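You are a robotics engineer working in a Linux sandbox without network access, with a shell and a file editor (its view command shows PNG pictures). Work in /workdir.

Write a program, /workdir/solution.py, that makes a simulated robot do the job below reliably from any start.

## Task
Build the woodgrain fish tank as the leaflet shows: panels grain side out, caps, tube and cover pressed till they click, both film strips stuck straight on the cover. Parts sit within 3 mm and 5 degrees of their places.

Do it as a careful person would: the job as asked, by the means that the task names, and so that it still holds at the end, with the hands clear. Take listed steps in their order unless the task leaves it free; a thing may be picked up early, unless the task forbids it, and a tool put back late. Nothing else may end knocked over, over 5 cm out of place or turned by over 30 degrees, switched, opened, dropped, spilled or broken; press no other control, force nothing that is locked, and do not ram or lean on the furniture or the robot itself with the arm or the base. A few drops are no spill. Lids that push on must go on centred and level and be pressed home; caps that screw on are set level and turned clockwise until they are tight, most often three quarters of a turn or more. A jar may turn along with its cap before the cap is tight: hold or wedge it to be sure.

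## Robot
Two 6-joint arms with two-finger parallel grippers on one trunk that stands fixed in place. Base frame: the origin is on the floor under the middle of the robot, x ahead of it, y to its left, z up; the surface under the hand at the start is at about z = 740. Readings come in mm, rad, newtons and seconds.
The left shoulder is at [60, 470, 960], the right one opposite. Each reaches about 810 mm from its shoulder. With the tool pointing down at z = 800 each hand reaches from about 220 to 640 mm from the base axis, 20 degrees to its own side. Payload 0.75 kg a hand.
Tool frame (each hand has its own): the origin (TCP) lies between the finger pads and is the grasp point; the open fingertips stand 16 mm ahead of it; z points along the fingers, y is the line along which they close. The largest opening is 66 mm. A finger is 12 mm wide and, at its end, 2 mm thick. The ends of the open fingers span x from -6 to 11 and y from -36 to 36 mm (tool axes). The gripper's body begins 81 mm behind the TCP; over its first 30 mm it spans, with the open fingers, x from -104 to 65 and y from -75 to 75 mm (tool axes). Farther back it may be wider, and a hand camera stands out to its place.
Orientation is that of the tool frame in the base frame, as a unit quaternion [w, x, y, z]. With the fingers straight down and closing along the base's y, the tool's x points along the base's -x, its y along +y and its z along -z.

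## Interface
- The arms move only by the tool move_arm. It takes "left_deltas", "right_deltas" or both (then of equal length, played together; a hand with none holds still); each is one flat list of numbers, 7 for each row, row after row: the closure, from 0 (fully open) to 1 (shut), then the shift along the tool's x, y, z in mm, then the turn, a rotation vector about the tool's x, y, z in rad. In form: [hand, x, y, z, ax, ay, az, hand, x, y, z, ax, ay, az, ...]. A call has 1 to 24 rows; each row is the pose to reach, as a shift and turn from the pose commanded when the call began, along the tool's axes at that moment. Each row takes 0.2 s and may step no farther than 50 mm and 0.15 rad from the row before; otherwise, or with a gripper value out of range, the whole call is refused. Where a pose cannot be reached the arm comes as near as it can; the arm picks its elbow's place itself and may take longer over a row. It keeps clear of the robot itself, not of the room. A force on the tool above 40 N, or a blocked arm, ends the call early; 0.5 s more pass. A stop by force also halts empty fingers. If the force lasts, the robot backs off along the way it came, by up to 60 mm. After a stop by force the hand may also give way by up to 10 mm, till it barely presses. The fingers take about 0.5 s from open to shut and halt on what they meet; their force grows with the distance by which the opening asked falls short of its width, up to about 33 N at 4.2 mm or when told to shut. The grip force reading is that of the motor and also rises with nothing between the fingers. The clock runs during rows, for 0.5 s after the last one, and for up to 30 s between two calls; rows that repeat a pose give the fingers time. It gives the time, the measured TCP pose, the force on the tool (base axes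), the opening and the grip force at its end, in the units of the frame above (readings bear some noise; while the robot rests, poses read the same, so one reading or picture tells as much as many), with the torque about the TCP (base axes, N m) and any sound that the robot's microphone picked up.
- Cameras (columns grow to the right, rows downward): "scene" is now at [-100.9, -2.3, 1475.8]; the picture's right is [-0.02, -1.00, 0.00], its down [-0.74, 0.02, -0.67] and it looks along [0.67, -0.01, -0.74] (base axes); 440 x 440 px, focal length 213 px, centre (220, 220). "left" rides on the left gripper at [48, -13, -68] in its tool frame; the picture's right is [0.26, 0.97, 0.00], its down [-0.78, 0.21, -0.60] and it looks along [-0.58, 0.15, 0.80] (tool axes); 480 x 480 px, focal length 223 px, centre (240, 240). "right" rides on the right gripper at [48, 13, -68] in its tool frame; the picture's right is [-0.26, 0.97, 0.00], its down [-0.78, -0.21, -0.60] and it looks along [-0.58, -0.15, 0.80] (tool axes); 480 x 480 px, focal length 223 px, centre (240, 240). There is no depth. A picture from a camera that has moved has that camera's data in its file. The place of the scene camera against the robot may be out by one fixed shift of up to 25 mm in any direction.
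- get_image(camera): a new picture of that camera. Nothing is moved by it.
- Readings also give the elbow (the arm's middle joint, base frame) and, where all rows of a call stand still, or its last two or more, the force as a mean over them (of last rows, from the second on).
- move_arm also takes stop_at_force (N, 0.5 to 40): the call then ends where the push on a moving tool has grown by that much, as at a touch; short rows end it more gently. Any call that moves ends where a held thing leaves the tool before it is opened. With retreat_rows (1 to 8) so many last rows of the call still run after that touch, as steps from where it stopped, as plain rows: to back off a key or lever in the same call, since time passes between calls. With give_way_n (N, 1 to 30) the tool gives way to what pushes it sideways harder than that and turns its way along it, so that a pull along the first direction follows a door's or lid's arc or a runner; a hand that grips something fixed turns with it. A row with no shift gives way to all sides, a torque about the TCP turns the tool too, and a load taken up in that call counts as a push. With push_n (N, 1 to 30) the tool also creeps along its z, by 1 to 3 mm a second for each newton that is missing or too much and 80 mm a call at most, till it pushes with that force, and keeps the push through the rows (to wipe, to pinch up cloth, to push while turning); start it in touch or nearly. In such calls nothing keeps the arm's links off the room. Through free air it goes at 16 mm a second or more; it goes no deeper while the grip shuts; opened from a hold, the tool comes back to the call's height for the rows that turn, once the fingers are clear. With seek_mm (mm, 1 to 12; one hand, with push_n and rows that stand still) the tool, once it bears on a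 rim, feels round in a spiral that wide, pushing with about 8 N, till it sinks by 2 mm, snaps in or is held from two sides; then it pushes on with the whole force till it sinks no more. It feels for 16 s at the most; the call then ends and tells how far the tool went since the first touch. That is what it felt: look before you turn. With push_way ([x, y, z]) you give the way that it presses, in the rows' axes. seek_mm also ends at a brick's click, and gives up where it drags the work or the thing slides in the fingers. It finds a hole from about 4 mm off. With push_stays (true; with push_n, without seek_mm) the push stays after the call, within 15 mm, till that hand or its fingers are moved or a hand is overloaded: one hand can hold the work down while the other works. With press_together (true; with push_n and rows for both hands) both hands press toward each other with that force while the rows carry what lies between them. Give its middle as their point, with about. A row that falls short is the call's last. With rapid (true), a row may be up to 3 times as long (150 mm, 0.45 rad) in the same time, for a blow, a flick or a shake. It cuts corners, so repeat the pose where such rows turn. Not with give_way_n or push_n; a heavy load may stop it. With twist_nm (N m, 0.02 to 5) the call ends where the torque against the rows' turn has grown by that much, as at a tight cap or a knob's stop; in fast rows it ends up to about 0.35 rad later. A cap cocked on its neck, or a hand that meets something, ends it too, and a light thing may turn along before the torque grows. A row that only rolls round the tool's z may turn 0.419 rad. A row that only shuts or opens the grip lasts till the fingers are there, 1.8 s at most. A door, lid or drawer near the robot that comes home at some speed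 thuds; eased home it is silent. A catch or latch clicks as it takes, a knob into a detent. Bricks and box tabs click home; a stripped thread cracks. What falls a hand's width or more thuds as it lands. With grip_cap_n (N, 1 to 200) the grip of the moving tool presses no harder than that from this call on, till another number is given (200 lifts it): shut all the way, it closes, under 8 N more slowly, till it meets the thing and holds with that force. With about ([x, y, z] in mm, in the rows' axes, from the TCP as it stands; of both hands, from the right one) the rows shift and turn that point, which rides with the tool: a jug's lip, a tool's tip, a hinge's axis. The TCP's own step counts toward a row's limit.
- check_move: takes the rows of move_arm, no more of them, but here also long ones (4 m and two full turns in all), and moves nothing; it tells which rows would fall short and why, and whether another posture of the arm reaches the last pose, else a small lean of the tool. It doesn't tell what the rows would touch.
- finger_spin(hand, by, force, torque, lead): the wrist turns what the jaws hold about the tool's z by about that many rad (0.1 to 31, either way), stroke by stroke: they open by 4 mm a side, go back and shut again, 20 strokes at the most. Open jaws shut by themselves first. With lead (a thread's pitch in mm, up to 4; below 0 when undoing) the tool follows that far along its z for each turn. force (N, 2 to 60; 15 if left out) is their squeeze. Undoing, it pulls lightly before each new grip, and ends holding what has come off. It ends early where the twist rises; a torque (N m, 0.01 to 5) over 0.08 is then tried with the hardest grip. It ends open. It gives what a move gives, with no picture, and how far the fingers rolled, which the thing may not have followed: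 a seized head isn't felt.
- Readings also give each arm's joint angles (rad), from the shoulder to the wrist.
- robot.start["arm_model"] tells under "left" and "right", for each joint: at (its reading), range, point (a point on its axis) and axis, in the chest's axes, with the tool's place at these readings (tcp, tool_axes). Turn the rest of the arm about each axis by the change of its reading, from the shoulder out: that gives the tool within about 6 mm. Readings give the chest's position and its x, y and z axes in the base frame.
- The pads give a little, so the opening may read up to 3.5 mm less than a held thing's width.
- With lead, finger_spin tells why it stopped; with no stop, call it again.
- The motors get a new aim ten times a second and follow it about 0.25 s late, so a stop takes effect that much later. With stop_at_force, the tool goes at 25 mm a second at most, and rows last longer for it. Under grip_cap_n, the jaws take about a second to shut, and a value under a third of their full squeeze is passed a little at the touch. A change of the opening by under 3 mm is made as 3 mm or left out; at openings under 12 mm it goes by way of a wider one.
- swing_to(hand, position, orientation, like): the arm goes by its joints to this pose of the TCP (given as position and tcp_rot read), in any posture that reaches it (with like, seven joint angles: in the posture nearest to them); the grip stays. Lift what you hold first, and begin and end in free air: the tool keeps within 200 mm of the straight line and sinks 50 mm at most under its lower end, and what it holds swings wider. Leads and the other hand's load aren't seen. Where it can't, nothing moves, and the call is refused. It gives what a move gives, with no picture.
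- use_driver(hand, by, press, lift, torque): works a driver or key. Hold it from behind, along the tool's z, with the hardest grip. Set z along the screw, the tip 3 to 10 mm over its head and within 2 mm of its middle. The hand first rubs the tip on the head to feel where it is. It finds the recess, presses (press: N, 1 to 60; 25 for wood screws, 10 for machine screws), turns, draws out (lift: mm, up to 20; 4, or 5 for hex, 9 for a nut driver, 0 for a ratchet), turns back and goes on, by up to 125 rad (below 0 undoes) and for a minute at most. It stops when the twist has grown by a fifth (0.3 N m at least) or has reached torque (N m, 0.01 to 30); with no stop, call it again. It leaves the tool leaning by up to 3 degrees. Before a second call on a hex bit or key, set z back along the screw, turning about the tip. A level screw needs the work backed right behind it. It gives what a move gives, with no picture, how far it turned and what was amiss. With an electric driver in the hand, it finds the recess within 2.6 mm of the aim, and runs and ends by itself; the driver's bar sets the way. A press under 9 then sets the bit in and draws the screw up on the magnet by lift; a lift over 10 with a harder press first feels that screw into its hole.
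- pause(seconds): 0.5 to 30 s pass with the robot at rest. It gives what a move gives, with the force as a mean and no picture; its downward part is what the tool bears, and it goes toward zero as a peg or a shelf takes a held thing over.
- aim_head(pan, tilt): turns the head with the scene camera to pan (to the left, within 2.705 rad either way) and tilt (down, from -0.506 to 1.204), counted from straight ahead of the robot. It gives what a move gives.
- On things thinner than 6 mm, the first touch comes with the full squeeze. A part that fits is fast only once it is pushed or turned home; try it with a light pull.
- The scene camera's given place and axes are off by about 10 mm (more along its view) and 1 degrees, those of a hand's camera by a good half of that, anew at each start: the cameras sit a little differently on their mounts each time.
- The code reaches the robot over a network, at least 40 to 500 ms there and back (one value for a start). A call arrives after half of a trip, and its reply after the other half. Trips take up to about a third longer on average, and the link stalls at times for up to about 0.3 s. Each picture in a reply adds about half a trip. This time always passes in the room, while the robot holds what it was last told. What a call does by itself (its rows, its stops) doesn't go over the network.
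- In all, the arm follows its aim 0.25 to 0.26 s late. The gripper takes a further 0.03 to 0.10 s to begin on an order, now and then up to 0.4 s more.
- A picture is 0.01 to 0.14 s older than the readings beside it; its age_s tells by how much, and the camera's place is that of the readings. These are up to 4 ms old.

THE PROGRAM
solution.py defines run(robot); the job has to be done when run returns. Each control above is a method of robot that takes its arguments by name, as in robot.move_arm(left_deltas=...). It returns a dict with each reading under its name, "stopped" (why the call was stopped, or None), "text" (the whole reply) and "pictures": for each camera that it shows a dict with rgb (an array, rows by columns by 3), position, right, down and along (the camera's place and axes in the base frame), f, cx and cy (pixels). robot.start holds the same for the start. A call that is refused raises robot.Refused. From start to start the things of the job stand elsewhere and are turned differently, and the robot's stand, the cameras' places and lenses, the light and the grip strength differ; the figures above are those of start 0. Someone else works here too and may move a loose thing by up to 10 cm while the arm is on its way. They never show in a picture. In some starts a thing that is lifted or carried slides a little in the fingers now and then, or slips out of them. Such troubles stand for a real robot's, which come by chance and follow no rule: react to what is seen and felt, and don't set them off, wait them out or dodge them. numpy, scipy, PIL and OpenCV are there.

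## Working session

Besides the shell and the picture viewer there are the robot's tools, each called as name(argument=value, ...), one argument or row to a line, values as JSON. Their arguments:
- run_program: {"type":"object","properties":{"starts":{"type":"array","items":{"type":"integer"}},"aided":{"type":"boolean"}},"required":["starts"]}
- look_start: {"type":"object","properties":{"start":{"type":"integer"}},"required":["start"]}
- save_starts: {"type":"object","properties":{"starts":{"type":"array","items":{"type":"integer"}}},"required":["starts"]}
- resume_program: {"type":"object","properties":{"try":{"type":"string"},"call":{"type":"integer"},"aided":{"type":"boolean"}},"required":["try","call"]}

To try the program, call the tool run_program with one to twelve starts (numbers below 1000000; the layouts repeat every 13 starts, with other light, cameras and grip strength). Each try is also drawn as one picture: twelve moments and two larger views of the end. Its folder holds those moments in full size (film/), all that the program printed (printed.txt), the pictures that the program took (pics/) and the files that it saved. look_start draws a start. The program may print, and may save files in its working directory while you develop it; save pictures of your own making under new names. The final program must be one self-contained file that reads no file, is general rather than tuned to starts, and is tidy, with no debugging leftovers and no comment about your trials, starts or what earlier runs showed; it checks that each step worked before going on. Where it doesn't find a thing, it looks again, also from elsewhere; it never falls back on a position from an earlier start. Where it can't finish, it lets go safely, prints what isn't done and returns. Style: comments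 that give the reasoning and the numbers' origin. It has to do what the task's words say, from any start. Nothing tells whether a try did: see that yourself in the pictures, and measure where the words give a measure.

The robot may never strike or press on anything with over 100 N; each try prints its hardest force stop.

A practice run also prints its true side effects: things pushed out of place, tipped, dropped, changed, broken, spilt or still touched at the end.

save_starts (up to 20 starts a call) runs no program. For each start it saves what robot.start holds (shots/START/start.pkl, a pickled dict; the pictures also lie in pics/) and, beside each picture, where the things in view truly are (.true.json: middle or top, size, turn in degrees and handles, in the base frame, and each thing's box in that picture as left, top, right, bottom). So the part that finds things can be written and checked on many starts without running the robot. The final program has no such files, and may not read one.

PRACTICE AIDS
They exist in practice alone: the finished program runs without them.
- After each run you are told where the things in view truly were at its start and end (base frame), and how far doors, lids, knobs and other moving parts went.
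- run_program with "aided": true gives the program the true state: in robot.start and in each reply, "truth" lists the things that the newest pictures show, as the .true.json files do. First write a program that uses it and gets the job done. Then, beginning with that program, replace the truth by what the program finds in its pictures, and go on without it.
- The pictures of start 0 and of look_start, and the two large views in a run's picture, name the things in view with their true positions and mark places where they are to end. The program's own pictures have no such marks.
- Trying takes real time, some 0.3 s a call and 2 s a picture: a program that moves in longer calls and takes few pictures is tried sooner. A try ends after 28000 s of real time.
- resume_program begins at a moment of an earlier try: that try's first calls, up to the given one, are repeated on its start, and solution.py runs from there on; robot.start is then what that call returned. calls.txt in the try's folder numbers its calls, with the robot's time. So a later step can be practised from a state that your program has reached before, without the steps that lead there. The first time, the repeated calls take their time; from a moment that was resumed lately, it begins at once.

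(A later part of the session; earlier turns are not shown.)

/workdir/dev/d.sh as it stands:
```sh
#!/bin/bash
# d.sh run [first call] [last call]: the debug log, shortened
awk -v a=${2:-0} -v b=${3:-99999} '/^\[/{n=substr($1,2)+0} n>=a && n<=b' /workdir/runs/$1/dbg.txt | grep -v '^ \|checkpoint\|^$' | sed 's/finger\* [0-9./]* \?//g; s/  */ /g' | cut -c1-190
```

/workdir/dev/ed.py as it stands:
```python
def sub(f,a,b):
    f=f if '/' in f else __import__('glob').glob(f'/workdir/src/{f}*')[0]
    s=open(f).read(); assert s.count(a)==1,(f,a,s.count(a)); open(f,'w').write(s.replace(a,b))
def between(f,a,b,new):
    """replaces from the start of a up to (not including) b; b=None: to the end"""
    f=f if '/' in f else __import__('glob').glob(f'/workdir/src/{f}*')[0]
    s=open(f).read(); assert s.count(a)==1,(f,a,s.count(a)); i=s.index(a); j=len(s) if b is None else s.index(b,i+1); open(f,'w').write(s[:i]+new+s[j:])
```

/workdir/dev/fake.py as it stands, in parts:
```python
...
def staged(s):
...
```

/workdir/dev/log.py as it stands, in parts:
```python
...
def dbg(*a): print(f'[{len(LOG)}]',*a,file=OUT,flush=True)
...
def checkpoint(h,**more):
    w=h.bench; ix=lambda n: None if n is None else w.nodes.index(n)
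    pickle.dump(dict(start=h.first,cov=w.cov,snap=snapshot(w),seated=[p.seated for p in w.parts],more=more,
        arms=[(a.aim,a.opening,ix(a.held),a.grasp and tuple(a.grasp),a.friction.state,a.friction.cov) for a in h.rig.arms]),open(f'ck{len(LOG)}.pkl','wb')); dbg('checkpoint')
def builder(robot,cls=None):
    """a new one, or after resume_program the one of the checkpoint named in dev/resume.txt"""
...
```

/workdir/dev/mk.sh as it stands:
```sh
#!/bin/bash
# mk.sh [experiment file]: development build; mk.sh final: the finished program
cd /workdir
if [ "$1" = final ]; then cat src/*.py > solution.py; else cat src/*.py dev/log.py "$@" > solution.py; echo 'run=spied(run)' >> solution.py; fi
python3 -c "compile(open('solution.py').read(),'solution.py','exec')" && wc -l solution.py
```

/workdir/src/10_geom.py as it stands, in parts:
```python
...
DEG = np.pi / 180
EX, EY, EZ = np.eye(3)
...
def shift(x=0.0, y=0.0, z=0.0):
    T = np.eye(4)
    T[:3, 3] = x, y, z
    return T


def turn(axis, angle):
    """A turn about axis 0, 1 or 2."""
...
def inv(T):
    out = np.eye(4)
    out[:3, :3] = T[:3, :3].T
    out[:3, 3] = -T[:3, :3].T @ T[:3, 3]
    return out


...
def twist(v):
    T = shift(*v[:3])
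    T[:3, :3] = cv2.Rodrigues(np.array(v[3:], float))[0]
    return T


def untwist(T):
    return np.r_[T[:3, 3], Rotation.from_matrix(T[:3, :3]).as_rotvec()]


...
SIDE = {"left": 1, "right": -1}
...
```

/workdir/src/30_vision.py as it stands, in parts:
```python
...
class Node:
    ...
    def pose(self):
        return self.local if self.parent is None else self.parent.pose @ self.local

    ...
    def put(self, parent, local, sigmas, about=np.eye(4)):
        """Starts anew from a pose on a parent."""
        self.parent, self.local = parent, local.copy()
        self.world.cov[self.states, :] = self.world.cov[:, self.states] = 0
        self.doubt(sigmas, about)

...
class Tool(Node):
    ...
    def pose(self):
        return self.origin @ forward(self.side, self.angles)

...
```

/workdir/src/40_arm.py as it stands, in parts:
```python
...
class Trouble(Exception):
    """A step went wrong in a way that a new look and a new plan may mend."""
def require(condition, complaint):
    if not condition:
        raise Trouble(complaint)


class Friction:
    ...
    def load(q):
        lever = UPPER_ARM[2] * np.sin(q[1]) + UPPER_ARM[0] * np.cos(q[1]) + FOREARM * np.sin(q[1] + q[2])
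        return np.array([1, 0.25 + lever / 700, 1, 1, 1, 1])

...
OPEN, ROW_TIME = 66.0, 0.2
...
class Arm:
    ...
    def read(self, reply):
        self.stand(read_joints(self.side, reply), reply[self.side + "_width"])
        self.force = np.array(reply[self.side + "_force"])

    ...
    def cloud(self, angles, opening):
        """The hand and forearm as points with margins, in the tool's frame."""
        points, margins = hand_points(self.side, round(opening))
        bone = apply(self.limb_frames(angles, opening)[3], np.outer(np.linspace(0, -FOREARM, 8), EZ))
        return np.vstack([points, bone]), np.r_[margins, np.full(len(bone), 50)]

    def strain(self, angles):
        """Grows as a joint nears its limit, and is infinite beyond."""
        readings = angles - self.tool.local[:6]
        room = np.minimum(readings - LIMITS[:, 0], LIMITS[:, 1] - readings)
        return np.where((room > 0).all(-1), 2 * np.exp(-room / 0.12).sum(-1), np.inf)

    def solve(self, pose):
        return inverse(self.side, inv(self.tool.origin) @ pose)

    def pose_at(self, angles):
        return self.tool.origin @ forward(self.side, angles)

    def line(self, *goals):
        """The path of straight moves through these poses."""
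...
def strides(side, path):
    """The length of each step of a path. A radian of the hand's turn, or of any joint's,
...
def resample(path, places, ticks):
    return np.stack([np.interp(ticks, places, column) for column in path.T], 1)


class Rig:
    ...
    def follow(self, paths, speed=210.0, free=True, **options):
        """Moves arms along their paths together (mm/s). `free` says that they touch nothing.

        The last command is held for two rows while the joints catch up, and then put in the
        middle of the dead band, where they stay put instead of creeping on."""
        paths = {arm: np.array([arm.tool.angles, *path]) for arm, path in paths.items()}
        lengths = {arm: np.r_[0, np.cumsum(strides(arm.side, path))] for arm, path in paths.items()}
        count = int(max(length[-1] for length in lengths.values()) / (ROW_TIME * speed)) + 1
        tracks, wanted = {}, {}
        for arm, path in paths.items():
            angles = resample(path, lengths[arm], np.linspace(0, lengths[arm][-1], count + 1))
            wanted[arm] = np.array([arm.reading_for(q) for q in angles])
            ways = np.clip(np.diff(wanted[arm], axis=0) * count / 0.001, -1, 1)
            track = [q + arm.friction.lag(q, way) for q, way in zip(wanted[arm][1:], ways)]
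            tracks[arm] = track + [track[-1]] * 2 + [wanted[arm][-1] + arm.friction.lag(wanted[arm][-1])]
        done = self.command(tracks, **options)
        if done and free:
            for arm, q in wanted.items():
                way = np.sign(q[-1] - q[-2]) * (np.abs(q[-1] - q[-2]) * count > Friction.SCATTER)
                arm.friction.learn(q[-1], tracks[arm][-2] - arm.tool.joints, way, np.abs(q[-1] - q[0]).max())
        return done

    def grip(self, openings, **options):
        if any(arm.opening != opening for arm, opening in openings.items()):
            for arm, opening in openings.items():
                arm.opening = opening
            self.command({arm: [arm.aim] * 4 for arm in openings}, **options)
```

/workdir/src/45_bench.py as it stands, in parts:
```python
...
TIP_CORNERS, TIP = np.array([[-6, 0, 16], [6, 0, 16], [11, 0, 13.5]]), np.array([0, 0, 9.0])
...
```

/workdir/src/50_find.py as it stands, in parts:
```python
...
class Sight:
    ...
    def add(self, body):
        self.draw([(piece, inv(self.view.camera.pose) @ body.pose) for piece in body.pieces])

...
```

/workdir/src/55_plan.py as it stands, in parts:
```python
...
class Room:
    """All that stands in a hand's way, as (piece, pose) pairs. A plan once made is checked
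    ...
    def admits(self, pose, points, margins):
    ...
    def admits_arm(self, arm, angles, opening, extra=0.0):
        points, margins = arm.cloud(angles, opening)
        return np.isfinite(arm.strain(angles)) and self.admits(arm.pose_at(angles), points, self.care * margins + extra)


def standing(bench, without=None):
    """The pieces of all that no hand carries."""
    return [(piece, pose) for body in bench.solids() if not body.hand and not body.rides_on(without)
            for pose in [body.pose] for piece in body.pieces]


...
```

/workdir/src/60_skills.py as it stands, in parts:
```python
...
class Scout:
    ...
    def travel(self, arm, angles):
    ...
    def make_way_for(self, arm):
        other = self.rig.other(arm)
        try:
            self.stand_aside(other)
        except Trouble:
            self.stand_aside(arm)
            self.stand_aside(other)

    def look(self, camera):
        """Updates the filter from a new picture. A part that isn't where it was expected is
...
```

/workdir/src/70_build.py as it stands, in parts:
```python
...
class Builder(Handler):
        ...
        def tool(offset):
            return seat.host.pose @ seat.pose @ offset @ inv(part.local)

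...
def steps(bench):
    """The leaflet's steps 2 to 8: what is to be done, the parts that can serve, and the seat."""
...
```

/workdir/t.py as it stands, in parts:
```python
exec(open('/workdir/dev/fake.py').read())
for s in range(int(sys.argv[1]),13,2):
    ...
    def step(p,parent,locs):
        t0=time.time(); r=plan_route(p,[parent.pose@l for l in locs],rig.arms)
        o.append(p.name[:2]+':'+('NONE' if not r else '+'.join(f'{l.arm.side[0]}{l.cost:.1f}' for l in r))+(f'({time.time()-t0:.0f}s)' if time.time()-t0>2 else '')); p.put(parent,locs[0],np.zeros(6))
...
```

```bash
cd /workdir && tar czf bak/02.tgz src dev exp; dev/d.sh 018_start7 | grep '=====\|height\|TROUBLE\|>>\|LOST\|SEATED' | uniq | cut -c1-110; dev/d.sh 018_start7 368 | grep push
```

```text
[55] ===== the back panel
[74] height 30.2 at [-0.7 -0.6 28.2 -1.2 0.1 0.3] +-0.7 
[78] height 0.2 at [ 0. -0.9 -0.3 -0.3 -0.1 0.2] +-1.2 
[81] SEATED [ 0.1 -0. -0.7 0.1 0.2 -0. ]
[81] ===== the front panel
[100] height 28.9 at [ 0.7 0.4 28.5 -0.2 -0.4 -0.2] +-0.6 
[104] height 0.1 at [ 0.4 -0.1 -0.2 0.2 -0. -0.1] +-0.9 
[107] SEATED [-0.2 -0. 0.2 0.1 0. -0.1]
[107] ===== the right panel
[140] height 28.9 at [-0.2 0.6 28.9 0. 0.1 -0. ] +-1.0 
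[144] height 1.9 at [ 0.3 0.5 1.7 0.1 -0.2 -0. ] +-1.2 
[147] SEATED [ 0. -0. 0.1 0.5 0.4 0.1]
[147] ===== the left panel
[167] height 24.5 at [ 0.4 0.3 24.2 0.2 0.3 0.2] +-0.8 
[171] height 0.4 at [-0.4 -0.4 0.3 -0. 0.2 -0.2] +-0.9 
[174] SEATED [-0.1 -0.1 0.1 0.1 0.8 0. ]
[174] ===== the back left cap
[194] height 2.8 at [0.4 0.1 2.8 0.2 0.3 0.1] +-1.2 
[198] >> None | heard: snap
[202] SEATED [ 0.1 -0.1 1.1 0. 0. 0. ]
[202] ===== the back right cap
[222] height 2.0 at [ 0.6 0.4 1.9 -0.5 0. 0.1] +-1.1 
[226] >> None | heard: snap
[230] SEATED [ 0.2 0.1 0.5 -0. 0.1 -0. ]
[230] ===== the front left cap
[251] height 2.7 at [0.3 0.8 2.6 0.1 0.5 0. ] +-1.2 
[254] >> None | heard: snap
[258] SEATED [-0. 0.2 0.2 -0.1 0. -0. ]
[258] ===== the front right cap
[279] height 2.4 at [-0.5 -0.5 2.4 0.1 -0. -0. ] +-1.1 
[282] >> None | heard: snap
[286] SEATED [ 0.1 -0.2 0.7 0. 0. -0. ]
[286] ===== the tank
[305] height 28.1 at [-1.7 -0.3 27.5 -0.1 0.4 0.2] +-0.6 
[309] height 0.5 at [-1.2 -0.4 0.1 -0. 0.4 0.1] +-0.6 
[312] SEATED [-0.2 0.3 -0.4 -0. -0. -0. ]
[312] ===== the hood
[330] height 2.0 at [-0.4 -0.3 1.9 0. 0.1 0.1] +-0.7 
[333] height 2.0 at [-0.2 -0.3 1.8 0.1 0.1 0. ] +-0.7 
[336] SEATED [-0. -0.2 1.7 0.1 0.3 -0. ]
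[336] ===== the tube
[357] height 8.8 at [ 0.2 1.4 8.4 -0.4 -0.1 -0.1] +-2.1 
[362] >> None | heard: snap
[366] SEATED [0. 0. 0. 0. 0. 0.]
[366] ===== the cover
[384] height 2.1 at [ 0.6 0.5 1.7 0.1 -0.3 -0.1] +-3.4 
[389] >> None | heard: snap
[393] SEATED [-0.2 0.2 -0.4 -0.3 -0.6 0.1]
[385] push 3 tip [491.7 30.3 894. ] force [-2. -1.7 6.2] 3s
[386] push 8 tip [491.5 30.1 893.9] force [-0.6 0.2 9.2] 2s
[387] push 12 tip [491.3 30. 893.8] force [ 6. 5.1 16.4] 2s
[388] push 16 tip [491.2 29.9 893.8] force [ 5.9 4.8 18.7] 2s
[389] push 20 tip [490.7 29.8 892.9] force [ 8.4 5.9 21.6] 2s
[390] push 0 tip [490.8 29.9 893. ] force [-2.1 -0.9 -0.9] 2s
```

```bash
cd /workdir && dev/d.sh 018_start2 | grep '=====\|height\|TROUBLE\|>>\|LOST\|search' | uniq | cut -c1-110; dev/d.sh 018_start2 | sed -n '/= the tank/,/TROUBLE/p'
```

```text
[7] search
[41] ===== the back panel
[60] height 42.8 at [-2. 0.3 32.7 -5.8 1.3 -0.1] +-1.5 
[65] height 33.7 at [ 0.5 0.9 30.6 -1.8 0.2 0.2] +-1.3 
[69] height 2.6 at [ 0.4 -0.7 0.8 -1. 0. 0.7] +-1.4 
[72] ===== the front panel
[90] height 28.0 at [ 0.4 1.1 27.8 0.1 -0.1 0.1] +-0.6 
[94] height 0.5 at [ 0.3 0.7 -0.2 0.4 0.1 0.4] +-1.1 
[97] ===== the right panel
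[129] height 29.6 at [-0.4 0.3 29.5 -0.1 -0. -0.1] +-0.8 
[133] height 0.0 at [-0.8 -0.1 -0.1 0.1 0.1 -0.1] +-1.1 
[136] ===== the left panel
[157] height 25.5 at [ 0.3 0.8 25.1 0.4 0.3 -0. ] +-0.9 
[161] height 0.9 at [ 0.1 -0.8 0.8 -0.1 0.2 -0.1] +-1.2 
[164] ===== the back left cap
[186] height 2.5 at [-0.4 -0.1 2.5 0. 0.1 -0. ] +-1.1 
[188] >> None | heard: snap
[192] ===== the back right cap
[214] height 2.2 at [ 0.5 -0. 2.1 -0.4 -0.3 0. ] +-1.1 
[219] >> None | heard: snap
[223] ===== the front left cap
[243] height 7.6 at [-0.9 -0.4 7.5 -0.2 0.6 0.4] +-1.1 
[245] height 1.9 at [0.4 1.3 1.9 0.3 0. 0.2] +-1.1 
[246] height 1.7 at [ 0.3 0.7 1.6 0.1 -0.1 0.2] +-1.4 
[248] >> None | heard: snap
[252] ===== the front right cap
[271] height 2.1 at [-0.3 -0.6 2.1 -0.1 0.1 0.1] +-0.9 
[274] >> None | heard: snap
[278] ===== the tank
[287] >> stopped in row 6 (left hand): the held thing left the tool; the commanded pose is now the measured on
[287] TROUBLE stopped on the way
[288] search
[318] TROUBLE a part isn't in sight
[318] search
[347] TROUBLE a part isn't in sight
[347] search
[376] TROUBLE a part isn't in sight
[376] search
[405] TROUBLE a part isn't in sight
[278] ===== the tank
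[278] plan_route tank left 0.1 at [-58. 2. 109.] dir [ 0. -0.3 -1. ] to [465. 37. 757.] 
[278] pick tank left
[281] look l 0.94/713
[284] clasp True width 2.7 off [-0.5 0. 1.2 0. -0.2 0. ] 
[286] look l 0.92/353 tank* 0.95/110 film strip 0.64/11
[286] plan_route tank left 0.0 at [-59. 3. 109.] dir [ 0. -0.3 -1. ] to [465. 37. 757.] 
[286] insert left
[287] >> stopped in row 6 (left hand): the held thing left the tool; the commanded pose is now the measured one | stopped in row 6 (left hand): the held thing left the tool; the commanded po
[287] TROUBLE stopped on the way
```

```bash
cd /workdir
python3 - <<'E'
import pickle
print([j['range'] for j in pickle.load(open('shots/0/start.pkl','rb'))['arm_model']['left']['joints']])
E
cat > t2.py <<'E'
exec(open('/workdir/dev/fake.py').read())
def tab(s,bend,slant,flip,depth=13):
    # tool on the strip's frame; s=+1 left end
    hinge=turn(2,0 if s>0 else np.pi)@shift(0,66,0)@turn(0,bend)
    return hinge@shift(0,22-depth+7,0)@turn(2,s*slant)@turn(0,np.pi/2)@turn(2,flip*np.pi)@shift(*-TIP)
for L in (7,0,9):
    b,rig,head=staged(L); print('layout',L,b.board.pose[:3,3])
    b.plinth.put(b.board,shift(20,15-b.board.pose[1,3]),np.ones(6))
    used=set()
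    for name,parts,seat in steps(b):
        p=[p for p in parts if p not in used][0]; used.add(p); p.put(seat.host,seat.pose,np.ones(6)); p.found=True
    for s in b.strips: s.found=False
    room=Room(standing(b))
    places=[b.strips[0].pose,b.strips[1].pose,b.cover.pose@shift(11,0,30.5),b.cover.pose@shift(-17,0,19)@turn(1,-np.pi/4)@shift(z=.5)]
    for arm in rig.arms:
      for flip in (0,1):
        for slant in (-20,0,20):
          out=[]
          for P,bend,op in zip(places,(40,40,30,30),(16,16,6,6)):
            q=arm.solve(P@tab(SIDE[arm.side],bend*DEG,slant*DEG,flip)); pts,m=arm.cloud(q,op)
            out.append(f"{q[2:]} {'ok' if np.isfinite(arm.strain(q)) else 'LIM'}{'' if room.admits(arm.pose_at(q),pts,m) else ' HIT'}")
          if L==7 or slant==0: print(arm.side[0],'cam+x' if (P@tab(SIDE[arm.side],0,0,flip))[0,0]>0 else 'cam-x',slant,*out,sep=' | ')
E
python3 t2.py
```

```text
layout 7 [445.  50. 749.]
l | cam+x | -20 | [2.  1.3 1.  2.5] ok | [1.8 1.2 1.1 2.6] ok | [1.  1.1 1.5 3.1] LIM | [1.7 1.3 0.8 2.1] ok
l | cam+x | 0 | [2.3 1.8 0.7 2.1] ok | [2.1 1.6 0.7 2.2] ok | [1.4 1.2 1.  2.8] ok | [1.9 2.1 0.7 1.4] ok
l | cam+x | 20 | [2.4 2.8 0.7 1.4] ok HIT | [2.3 2.5 0.6 1.5] ok | [1.8 1.7 0.6 2.5] ok | [2.1 2.7 1.  0.9] ok
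l | cam-x | -20 | [ 2.   1.3  1.  -0.6] ok | [ 1.8  1.2  1.1 -0.5] ok | [ 1.   1.1  1.5 -0.1] ok | [ 1.7  1.3  0.8 -1. ] ok
l | cam-x | 0 | [ 2.3  1.8  0.7 -1.1] ok | [ 2.1  1.6  0.7 -0.9] ok | [ 1.4  1.2  1.  -0.3] ok | [ 1.9  2.1  0.7 -1.7] ok
l | cam-x | 20 | [ 2.4  2.8  0.7 -1.7] ok | [ 2.3  2.5  0.6 -1.6] ok | [ 1.8  1.7  0.6 -0.7] ok | [ 2.1  2.7  1.  -2.3] ok
r | cam-x | -20 | [ 1.7  1.3  0.9 -0.4] ok HIT | [ 1.5  1.2  1.  -0.3] ok HIT | [ 0.9  1.1  1.4 -0. ] ok | [ 1.6  1.2  0.8 -0.9] ok
r | cam-x | 0 | [ 2.   1.9  0.6 -0.9] ok HIT | [ 1.8  1.6  0.6 -0.7] ok HIT | [ 1.4  1.2  1.  -0.2] ok | [ 1.9  2.1  0.7 -1.7] ok
r | cam-x | 20 | [ 2.1  3.   0.5 -1.8] LIM | [ 2.   2.7  0.4 -1.6] ok | [ 1.7  1.6  0.5 -0.6] ok | [ 2.   2.8  0.9 -2.3] ok
r | cam+x | -20 | [1.7 1.3 0.9 2.7] ok HIT | [1.5 1.2 1.  2.8] ok HIT | [0.9 1.1 1.4 3.1] LIM | [1.6 1.2 0.8 2.2] ok
r | cam+x | 0 | [2.  1.9 0.6 2.3] ok | [1.8 1.6 0.6 2.5] ok HIT | [1.4 1.2 1.  2.9] ok | [1.9 2.1 0.7 1.4] ok
r | cam+x | 20 | [2.1 3.  0.5 1.4] LIM HIT | [2.  2.7 0.4 1.6] ok | [1.7 1.6 0.5 2.5] ok | [2.  2.8 0.9 0.8] ok
layout 0 [445.   0. 749.]
l | cam+x | 0 | [2.1 1.9 0.6 2.2] ok | [2.  1.6 0.7 2.3] ok HIT | [1.4 1.2 1.  2.8] ok | [1.9 2.1 0.7 1.4] ok
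l | cam-x | 0 | [ 2.1  1.9  0.6 -1. ] ok | [ 2.   1.6  0.7 -0.8] ok HIT | [ 1.4  1.2  1.  -0.3] ok | [ 1.9  2.1  0.7 -1.7] ok
r | cam-x | 0 | [ 2.1  1.9  0.6 -1. ] ok | [ 2.   1.6  0.7 -0.8] ok | [ 1.4  1.2  1.  -0.2] ok | [ 1.9  2.1  0.7 -1.7] ok
r | cam+x | 0 | [2.1 1.9 0.6 2.2] ok | [2.  1.6 0.7 2.3] ok | [1.4 1.2 1.  2.9] ok | [1.9 2.1 0.7 1.4] ok
layout 9 [443.  44. 749.]
l | cam+x | 0 | [2.2 1.9 0.7 2.1] ok | [2.1 1.6 0.7 2.3] ok | [1.5 1.2 1.  2.8] ok | [1.9 2.1 0.7 1.4] ok
l | cam-x | 0 | [ 2.2  1.9  0.7 -1.1] ok | [ 2.1  1.6  0.7 -0.9] ok | [ 1.5  1.2  1.  -0.3] ok | [ 1.9  2.1  0.7 -1.7] ok
r | cam-x | 0 | [ 2.   1.9  0.6 -0.9] ok | [ 1.8  1.6  0.6 -0.7] ok HIT | [ 1.4  1.2  1.  -0.2] ok | [ 1.9  2.1  0.7 -1.7] ok
r | cam+x | 0 | [2.  1.9 0.6 2.3] ok | [1.8 1.6 0.6 2.5] ok HIT | [1.4 1.2 1.  2.9] ok | [1.9 2.1 0.7 1.4] okTraceback (most recent call last):
  File "<stdin>", line 2, in <module>
KeyError: 'joints'
```

```bash
cd /workdir && cat > t2.py <<'E'
exec(open('dev/ed.py').read())
between('40','        lengths = {arm: np.r_[0','            wanted[arm] = ','''        places = np.r_[0, np.cumsum(np.max([strides(arm.side, path) for arm, path in paths.items()], 0))]
        count = int(places[-1] / (ROW_TIME * speed)) + 1
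        tracks, wanted = {}, {}
        for arm, path in paths.items():
            angles = resample(path, places, np.linspace(0, places[-1], count + 1))
''')
sub('40','"""Moves arms along their paths together (mm/s).','"""Moves arms along their paths, point by point together (mm/s).')
E
python3 t2.py
cat > src/75_film.py <<'E'
# ----------------------------------------------------------------------------
# The film strips. Each hand pinches one overhanging end by its faces.
# ----------------------------------------------------------------------------

FOLD, TAB, BITE = 66.0, 22.0, 13.0  # where an end bends, its length from there, and how much of it the pads take


def end_frame(side, bend, slack=0.0):
    """A frame in an end of the strip, bent up by so many degrees; its y points outward."""
    return turn(2, np.pi * (side == "right")) @ shift(y=FOLD - slack) @ turn(0, bend * DEG) @ shift(y=TAB)


def end_grasp(slant, way_round):
    return shift(y=-BITE / 2) @ turn(2, slant * DEG) @ turn(0, np.pi / 2) @ turn(2, way_round * DEG) @ shift(z=BITE / 2 - 16)


def blend(a, b, share):
    """So far from one pose to another, with the origin on a straight line."""
    way = untwist(inv(a) @ b)
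    return a @ twist(way * share)


class Finisher(Builder):
    def glide(self, poses, speed, free=False):
        """Both hands through their lists of poses, in step."""
        paths = {arm: arm.solve(np.array([blend(a, b, share) for a, b in zip([arm.tool.pose, *goals], goals)
                                          for share in np.linspace(0, 1, 9)[1:]])) for arm, goals in poses.items()}
        require(all(np.isfinite(arm.strain(path)).all() for arm, path in paths.items()), "out of reach")
        require(self.rig.follow(paths, speed, free), "stopped on the way")

    def taking(self, strip, arm, grasp):
        """The hand's poses: above, beside the end, with the lower finger under it, and holding it."""
        out = strip.pose[:3, 1] * SIDE[arm.side]
        held = strip.pose @ end_frame(arm.side, 38) @ grasp
        return [shift(*(a * out + z * EZ)) @ held for a, z in ((25, 40), (22, -10), (-2.5, -10), (0, 0))]

    def laying(self, place, arm, grasp, above=0.0, slack=0.0):
        return place @ shift(z=above) @ end_frame(arm.side, 30, slack) @ grasp

    def choose_end_grasp(self, strip, place, arm):
        room = Room([item for part in (None,) for item in standing(self.bench, strip)])
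        for slant, way_round in itertools.product((0, -10, 10, -20, 20, -30, 30), (0, 180)):
            grasp = end_grasp(slant, way_round)
            if (all(room.admits_arm(arm, arm.solve(pose), 24) for pose in self.taking(strip, arm, grasp))
                    and all(room.admits_arm(arm, arm.solve(self.laying(place, arm, grasp, z)), 0) for z in (2, 50))):
                return grasp
        raise Trouble("no room for a hand at the film strip's end")


def film_places(cover):
    """The middles of the cover's flat top and of its slope."""
    return cover.pose @ shift(11, 0, 30.5), cover.pose @ shift(-17, 0, 19) @ turn(1, -np.pi / 4) @ shift(z=0.5)


E
cat > exp/e5.py <<'E'
def run(robot):
    h=builder(robot,Finisher); b,rig=h.bench,h.rig; arms=rig.arms
    def see(tag,cams=None):
        for c in cams or (rig.left.camera,rig.right.camera): h.look(c)
        dbg(tag,[(a.width,a.force) for a in arms],[(t['name'][-5:],t['centre'],t['size'],t['yaw'],t['tilt']) for t in robot.truth if 'strip' in t['name'] or 'cover' in t['name']])
    h.make_way_for(rig.left); h.make_way_for(rig.right)
    strip=b.strips[0]; place=lambda: film_places(b.cover)[0]
    G={a:h.choose_end_grasp(strip,place(),a) for a in arms}
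    rig.grip({a:24. for a in arms})
    for a in arms: h.travel(a,a.solve(h.taking(strip,a,G[a])[0]))
    see('above')
    h.glide({a:h.taking(strip,a,G[a])[1:2] for a in arms},60,True); see('beside')
    h.glide({a:h.taking(strip,a,G[a])[2:3] for a in arms},30,True); see('under')
    strip.found=False
    h.glide({a:h.taking(strip,a,G[a])[3:] for a in arms},20)
    rig.grip({a:0. for a in arms}); see('shut')
    P=strip.pose
    h.glide({a:[h.laying(P,a,G[a],40,2.5)] for a in arms},40); see('lifted')
    top=place()@shift(z=40); up=shift(z=top[2,3]-P[2,3])@P
    h.glide({a:[h.laying(Q,a,G[a],0,2.5) for Q in (up,top)] for a in arms},80,True); see('over'); checkpoint(h,G=[G[a] for a in arms])
    h.glide({a:[h.laying(place(),a,G[a],20,1)] for a in arms},30,True); see('near')
    h.glide({a:[h.laying(place(),a,G[a],1,0.5)] for a in arms},15); see('down')
    rig.grip({rig.left:6.}); see('left open')
    h.glide({rig.left:[rig.left.tool.pose@shift(z=-30)]},15); see('left out')
    rig.grip({rig.right:6.})
    h.glide({rig.right:[rig.right.tool.pose@shift(z=-30)]},15); see('right out')
E
echo 018_start7/ck393.pkl > dev/resume.txt; dev/mk.sh exp/e5.py; tail -3 runs/018_start7/calls.txt | cut -c1-150; python3 -c "
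import json;print(json.load(open('shots/0/pics/000_scene.true.json'))['things'][7])"
```

```text
2114 solution.py
391 750.3 s move_arm
392 752.4 s move_arm
393 752.5 s get_image
{'name': 'small woodgrain film strip', 'centre': [310.0, 0.0, 772.0], 'size': [176.0, 27.0, 1.0], 'yaw': -90.0, 'tilt': 0, 'foot_top_z': [770.0, 774.0], 'box': [189, 263, 235, 271]}
```

resume_program(
  try="018_start7",
  call=392,
  aided=true,
)

```text
start 7: the program ran to its end; ended at 816 s after 40 calls; force stops 1, the hardest at 40 N; side effects: none; picture: runs/019_start7/film.png
truly, at the start (base frame, mm): fish tank plinth middle [531.0, 50.0, 777.0], turned -94.0 degrees; long woodgrain panel middle [394.0, 330.0, 777.0], turned -90.0 degrees; long woodgrain panel middle [432.0, 330.0, 777.0], turned -90.0 degrees; short woodgrain panel middle [318.0, 330.0, 777.0], turned -90.0 degrees; short woodgrain panel middle [356.0, 330.0, 777.0], turned -90.0 degrees; small clear tank middle [537.0, 320.0, 809.0], turned -90.0 degrees; small tank hood middle [572.0, -307.0, 764.0], turned -83.0 degrees; small woodgrain film strip middle [310.0, 50.0, 772.0], turned -90.0 degrees; small woodgrain film strip middle [365.0, 50.0, 772.0], turned -90.0 degrees; corner cap middle [276.0, -162.0, 758.0], turned -51.0 degrees; corner cap middle [478.0, -156.0, 758.0], turned 42.0 degrees; corner cap middle [544.0, -163.0, 758.0], turned 115.0 degrees; corner cap middle [501.0, -98.0, 758.0], turned -176.0 degrees; lamp tube middle [335.0, -250.0, 768.0], turned -90.0 degrees; light cover middle [417.0, -250.0, 764.0], turned -90.0 degrees; waxed film block middle [338.0, 50.0, 761.0], turned -90.0 degrees
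truly, at the end (base frame, mm): fish tank plinth middle [460.0, 30.0, 777.0], turned -91.0 degrees; long woodgrain panel middle [526.0, 29.0, 777.0], turned 89.0 degrees; long woodgrain panel middle [393.0, 31.0, 777.0], turned -91.0 degrees; short woodgrain panel middle [459.0, -76.0, 777.0], turned 0.0 degrees; short woodgrain panel middle [460.0, 137.0, 777.0], turned 179.0 degrees; small clear tank middle [459.0, 31.0, 817.0], turned -91.0 degrees; small tank hood middle [459.0, 30.0, 887.0], turned -91.0 degrees; small woodgrain film strip middle [313.0, 43.0, 772.0], turned -89.0 degrees; small woodgrain film strip middle [368.0, 44.0, 772.0], turned -89.0 degrees; corner cap middle [528.0, 137.0, 807.0], turned 57.0 degrees; corner cap middle [526.0, -78.0, 807.0], turned -13.0 degrees; light cover middle [489.0, 30.0, 896.0], turned -90.0 degrees; green project board middle [445.0, 50.0, 744.0], turned -90.0 degrees; waxed film block middle [341.0, 43.0, 761.0], turned -89.0 degrees; woodgrain fish tank leaflet middle [757.0, 101.0, 873.0], turned -88.0 degrees; wooden panel stand middle [375.0, 330.0, 758.0], turned -90.0 degrees
calls 433 pics 22 real 66 in calls 56
```

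```bash
cd /workdir; R=$(ls -t runs | head -1); echo $R; cut -c1-330 runs/$R/dbg.txt
```

```text
019_start7
[399]   look l 0.90/624 short panel 0.40/42
[400]   look r 0.91/651 cap 0.67/24 cap 0.56/16
[400] above [(24.1, array([0.9, 0.5, 0.4])), (24.4, array([ 0.1, -1.8, -0.9]))] [('strip', [310.0, 50.0, 772.0], [176.0, 27.0, 1.0], -90.0, 0), ('strip', [365.0, 50.0, 772.0], [176.0, 27.0, 1.0], -90.0, 0), ('cover', [489.0, 30.0, 896.0], [190.0, 56.0, 30.0], -90.0, 0)]
[402]   look l 0.91/555 short panel 0.25/20
[403]   look r 0.90/621 short panel 0.52/25 cap 0.55/38
[403] beside [(24.1, array([0.1, 0.8, 1.5])), (24.4, array([ 0.6,  0.1, -0.4]))] [('strip', [310.0, 50.0, 772.0], [176.0, 27.0, 1.0], -90.0, 0), ('strip', [365.0, 50.0, 772.0], [176.0, 27.0, 1.0], -90.0, 0), ('cover', [489.0, 30.0, 896.0], [190.0, 56.0, 30.0], -90.0, 0)]
[405]   look l 0.89/613 plinth 0.68/146 short panel 0.62/26
[406]   look r 0.95/560 long panel 0.38/13
[406] under [(24.1, array([-0.8,  0.6,  0.3])), (24.4, array([ 0.3, -0.3, -1.3]))] [('strip', [310.0, 50.0, 772.0], [176.0, 27.0, 1.0], -90.0, 0), ('strip', [365.0, 50.0, 772.0], [176.0, 27.0, 1.0], -90.0, 0), ('cover', [489.0, 30.0, 896.0], [190.0, 56.0, 30.0], -90.0, 0)]
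[408]   >> stopped in row 1 (left hand): the force on the tool passed its limit at 40 N (the readings are from after the stop); the commanded pose is now the measured one | stops so far: 1, the hardest at 40 N / stopped in row 1 (left hand): the force on the tool passed its limit at 40 N (the readings are from after the stop); t
[409]   look l 0.88/255 finger* 0.58/12 film strip 0.00/21
[410]   look r 0.66/272 finger* 0.06/16 finger* 0.00/11 finger* 0.03/37 film strip 0.22/27
[410] shut [(0.0, array([0.4, 0.8, 0.4])), (0.0, array([-0.6, -0.5,  0.2]))] [('strip', [313.0, 40.0, 782.0], [176.0, 27.0, 1.0], -89.0, 0), ('strip', [368.0, 44.0, 772.0], [176.0, 27.0, 1.0], -89.0, 0), ('cover', [489.0, 30.0, 896.0], [190.0, 56.0, 30.0], -90.0, 0)]
[411]   >> None | stops so far: 1, the hardest at 40 N
[412]   look l 0.75/246 finger* 0.15/20 finger* 0.17/30 film strip 0.12/16
[413]   look r 0.76/248 finger* 0.08/26 finger* 0.00/21 film strip 0.41/17
[413] lifted [(0.0, array([ 0.4, -1.1, -0.9])), (0.0, array([ 0.1, -0.5, -1.3]))] [('strip', [313.0, 43.0, 772.0], [176.0, 27.0, 1.0], -89.0, 0), ('strip', [368.0, 44.0, 772.0], [176.0, 27.0, 1.0], -89.0, 0), ('cover', [489.0, 30.0, 896.0], [190.0, 56.0, 30.0], -90.0, 0)]
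[414]   >> None | stops so far: 1, the hardest at 40 N
[415]   >> None | stops so far: 1, the hardest at 40 N
[416]   look l 0.75/268 finger* 0.15/34 finger* 0.30/20 plinth 0.56/25
[417]   look r 0.72/277 finger* 0.17/30 finger* 0.07/40
[417] over [(0.0, array([-1.6,  0.7, -0.1])), (0.0, array([-0.5, -0.2,  0.5]))] [('strip', [313.0, 43.0, 772.0], [176.0, 27.0, 1.0], -89.0, 0), ('strip', [368.0, 44.0, 772.0], [176.0, 27.0, 1.0], -89.0, 0), ('cover', [489.0, 30.0, 896.0], [190.0, 56.0, 30.0], -90.0, 0)]
[417] checkpoint
[418]   >> None | stops so far: 1, the hardest at 40 N
[419]   look l 0.72/177 finger* 0.20/20 plinth 0.50/32
[420]   look r 0.74/219 finger* 0.12/26 finger* 0.00/10
[420] near [(0.0, array([ 0.2,  1.2, -0.4])), (0.0, array([-2.4, -1. , -1. ]))] [('strip', [313.0, 43.0, 772.0], [176.0, 27.0, 1.0], -89.0, 0), ('strip', [368.0, 44.0, 772.0], [176.0, 27.0, 1.0], -89.0, 0), ('cover', [489.0, 30.0, 896.0], [190.0, 56.0, 30.0], -90.0, 0)]
[421]   >> None | stops so far: 1, the hardest at 40 N
[422]   look l 0.74/194 finger* 0.00/12 plinth 0.46/41 long panel 0.62/8
[423]   look r 0.72/197 finger* 0.05/21 finger* 0.00/11
[423] down [(0.0, array([ 0.6,  0.1, -1. ])), (0.0, array([ 0.7,  0.3, -0.9]))] [('strip', [313.0, 43.0, 772.0], [176.0, 27.0, 1.0], -89.0, 0), ('strip', [368.0, 44.0, 772.0], [176.0, 27.0, 1.0], -89.0, 0), ('cover', [489.0, 30.0, 896.0], [190.0, 56.0, 30.0], -90.0, 0)]
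[424]   >> None | stops so far: 1, the hardest at 40 N
[425]   look l 0.85/240 plinth 0.42/38
[426]   look r 0.74/196 finger* 0.05/21 finger* 0.00/11 long panel 0.62/8
[426] left open [(5.9, array([ 0.1, -1.1, -1. ])), (0.0, array([ 1.6,  0.8, -1.7]))] [('strip', [313.0, 43.0, 772.0], [176.0, 27.0, 1.0], -89.0, 0), ('strip', [368.0, 44.0, 772.0], [176.0, 27.0, 1.0], -89.0, 0), ('cover', [489.0, 30.0, 896.0], [190.0, 56.0, 30.0], -90.0, 0)]
[427]   >> None | stops so far: 1, the hardest at 40 N
[428]   look l 0.80/328 plinth 0.50/46 short panel 0.58/93
[429]   look r 0.73/199 finger* 0.05/21 finger* 0.00/11 long panel 0.50/8
[429] left out [(5.9, array([-0.2, -0.8, -1. ])), (0.0, array([ 1.2,  1.3, -0.2]))] [('strip', [313.0, 43.0, 772.0], [176.0, 27.0, 1.0], -89.0, 0), ('strip', [368.0, 44.0, 772.0], [176.0, 27.0, 1.0], -89.0, 0), ('cover', [489.0, 30.0, 896.0], [190.0, 56.0, 30.0], -90.0, 0)]
[430]   >> None | stops so far: 1, the hardest at 40 N
[431]   >> None | stops so far: 1, the hardest at 40 N
[432]   look l 0.79/327 plinth 0.46/46 short panel 0.59/92
[433]   look r 0.91/316 finger* 0.68/50
[433] right out [(5.9, array([ 0.6,  1. , -0.4])), (5.9, array([-0.9, -0.5,  0.1]))] [('strip', [313.0, 43.0, 772.0], [176.0, 27.0, 1.0], -89.0, 0), ('strip', [368.0, 44.0, 772.0], [176.0, 27.0, 1.0], -89.0, 0), ('cover', [489.0, 30.0, 896.0], [190.0, 56.0, 30.0], -90.0, 0)]
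```

```bash
cd /workdir && wc -l src/*.py exp/*.py dev/*.py && ls runs 2>/dev/null | tail -5
```

```text
   148 src/10_geom.py
    72 src/20_shapes.py
   137 src/25_parts.py
   373 src/30_vision.py
   222 src/40_arm.py
   149 src/45_bench.py
   175 src/50_find.py
   223 src/55_plan.py
   128 src/60_skills.py
   134 src/65_handle.py
   184 src/70_build.py
    54 src/75_film.py
    23 exp/e1.py
    27 exp/e2.py
     9 exp/e3.py
     9 exp/e4.py
    26 exp/e5.py
    16 dev/an.py
    78 dev/base0.py
    78 dev/base1.py
    40 dev/bundle.py
     5 dev/c.py
    50 dev/cal.py
     7 dev/ed.py
    34 dev/fake.py
    39 dev/fingers.py
    40 dev/hid.py
    12 dev/lag.py
    23 dev/layouts.py
    70 dev/lib.py
    14 dev/lm.py
    88 dev/log.py
    14 dev/mont.py
    23 dev/ortho.py
    22 dev/ov.py
   114 dev/parts_D.py
    13 dev/pm.py
    17 dev/rect.py
    22 dev/replay.py
     8 dev/setd.py
    27 dev/sf.py
    13 dev/sw.py
    18 dev/t_find.py
    25 dev/views.py
    16 dev/zm.py
  3019 total
017_start2
017_start7
018_start2
018_start7
019_start7
```

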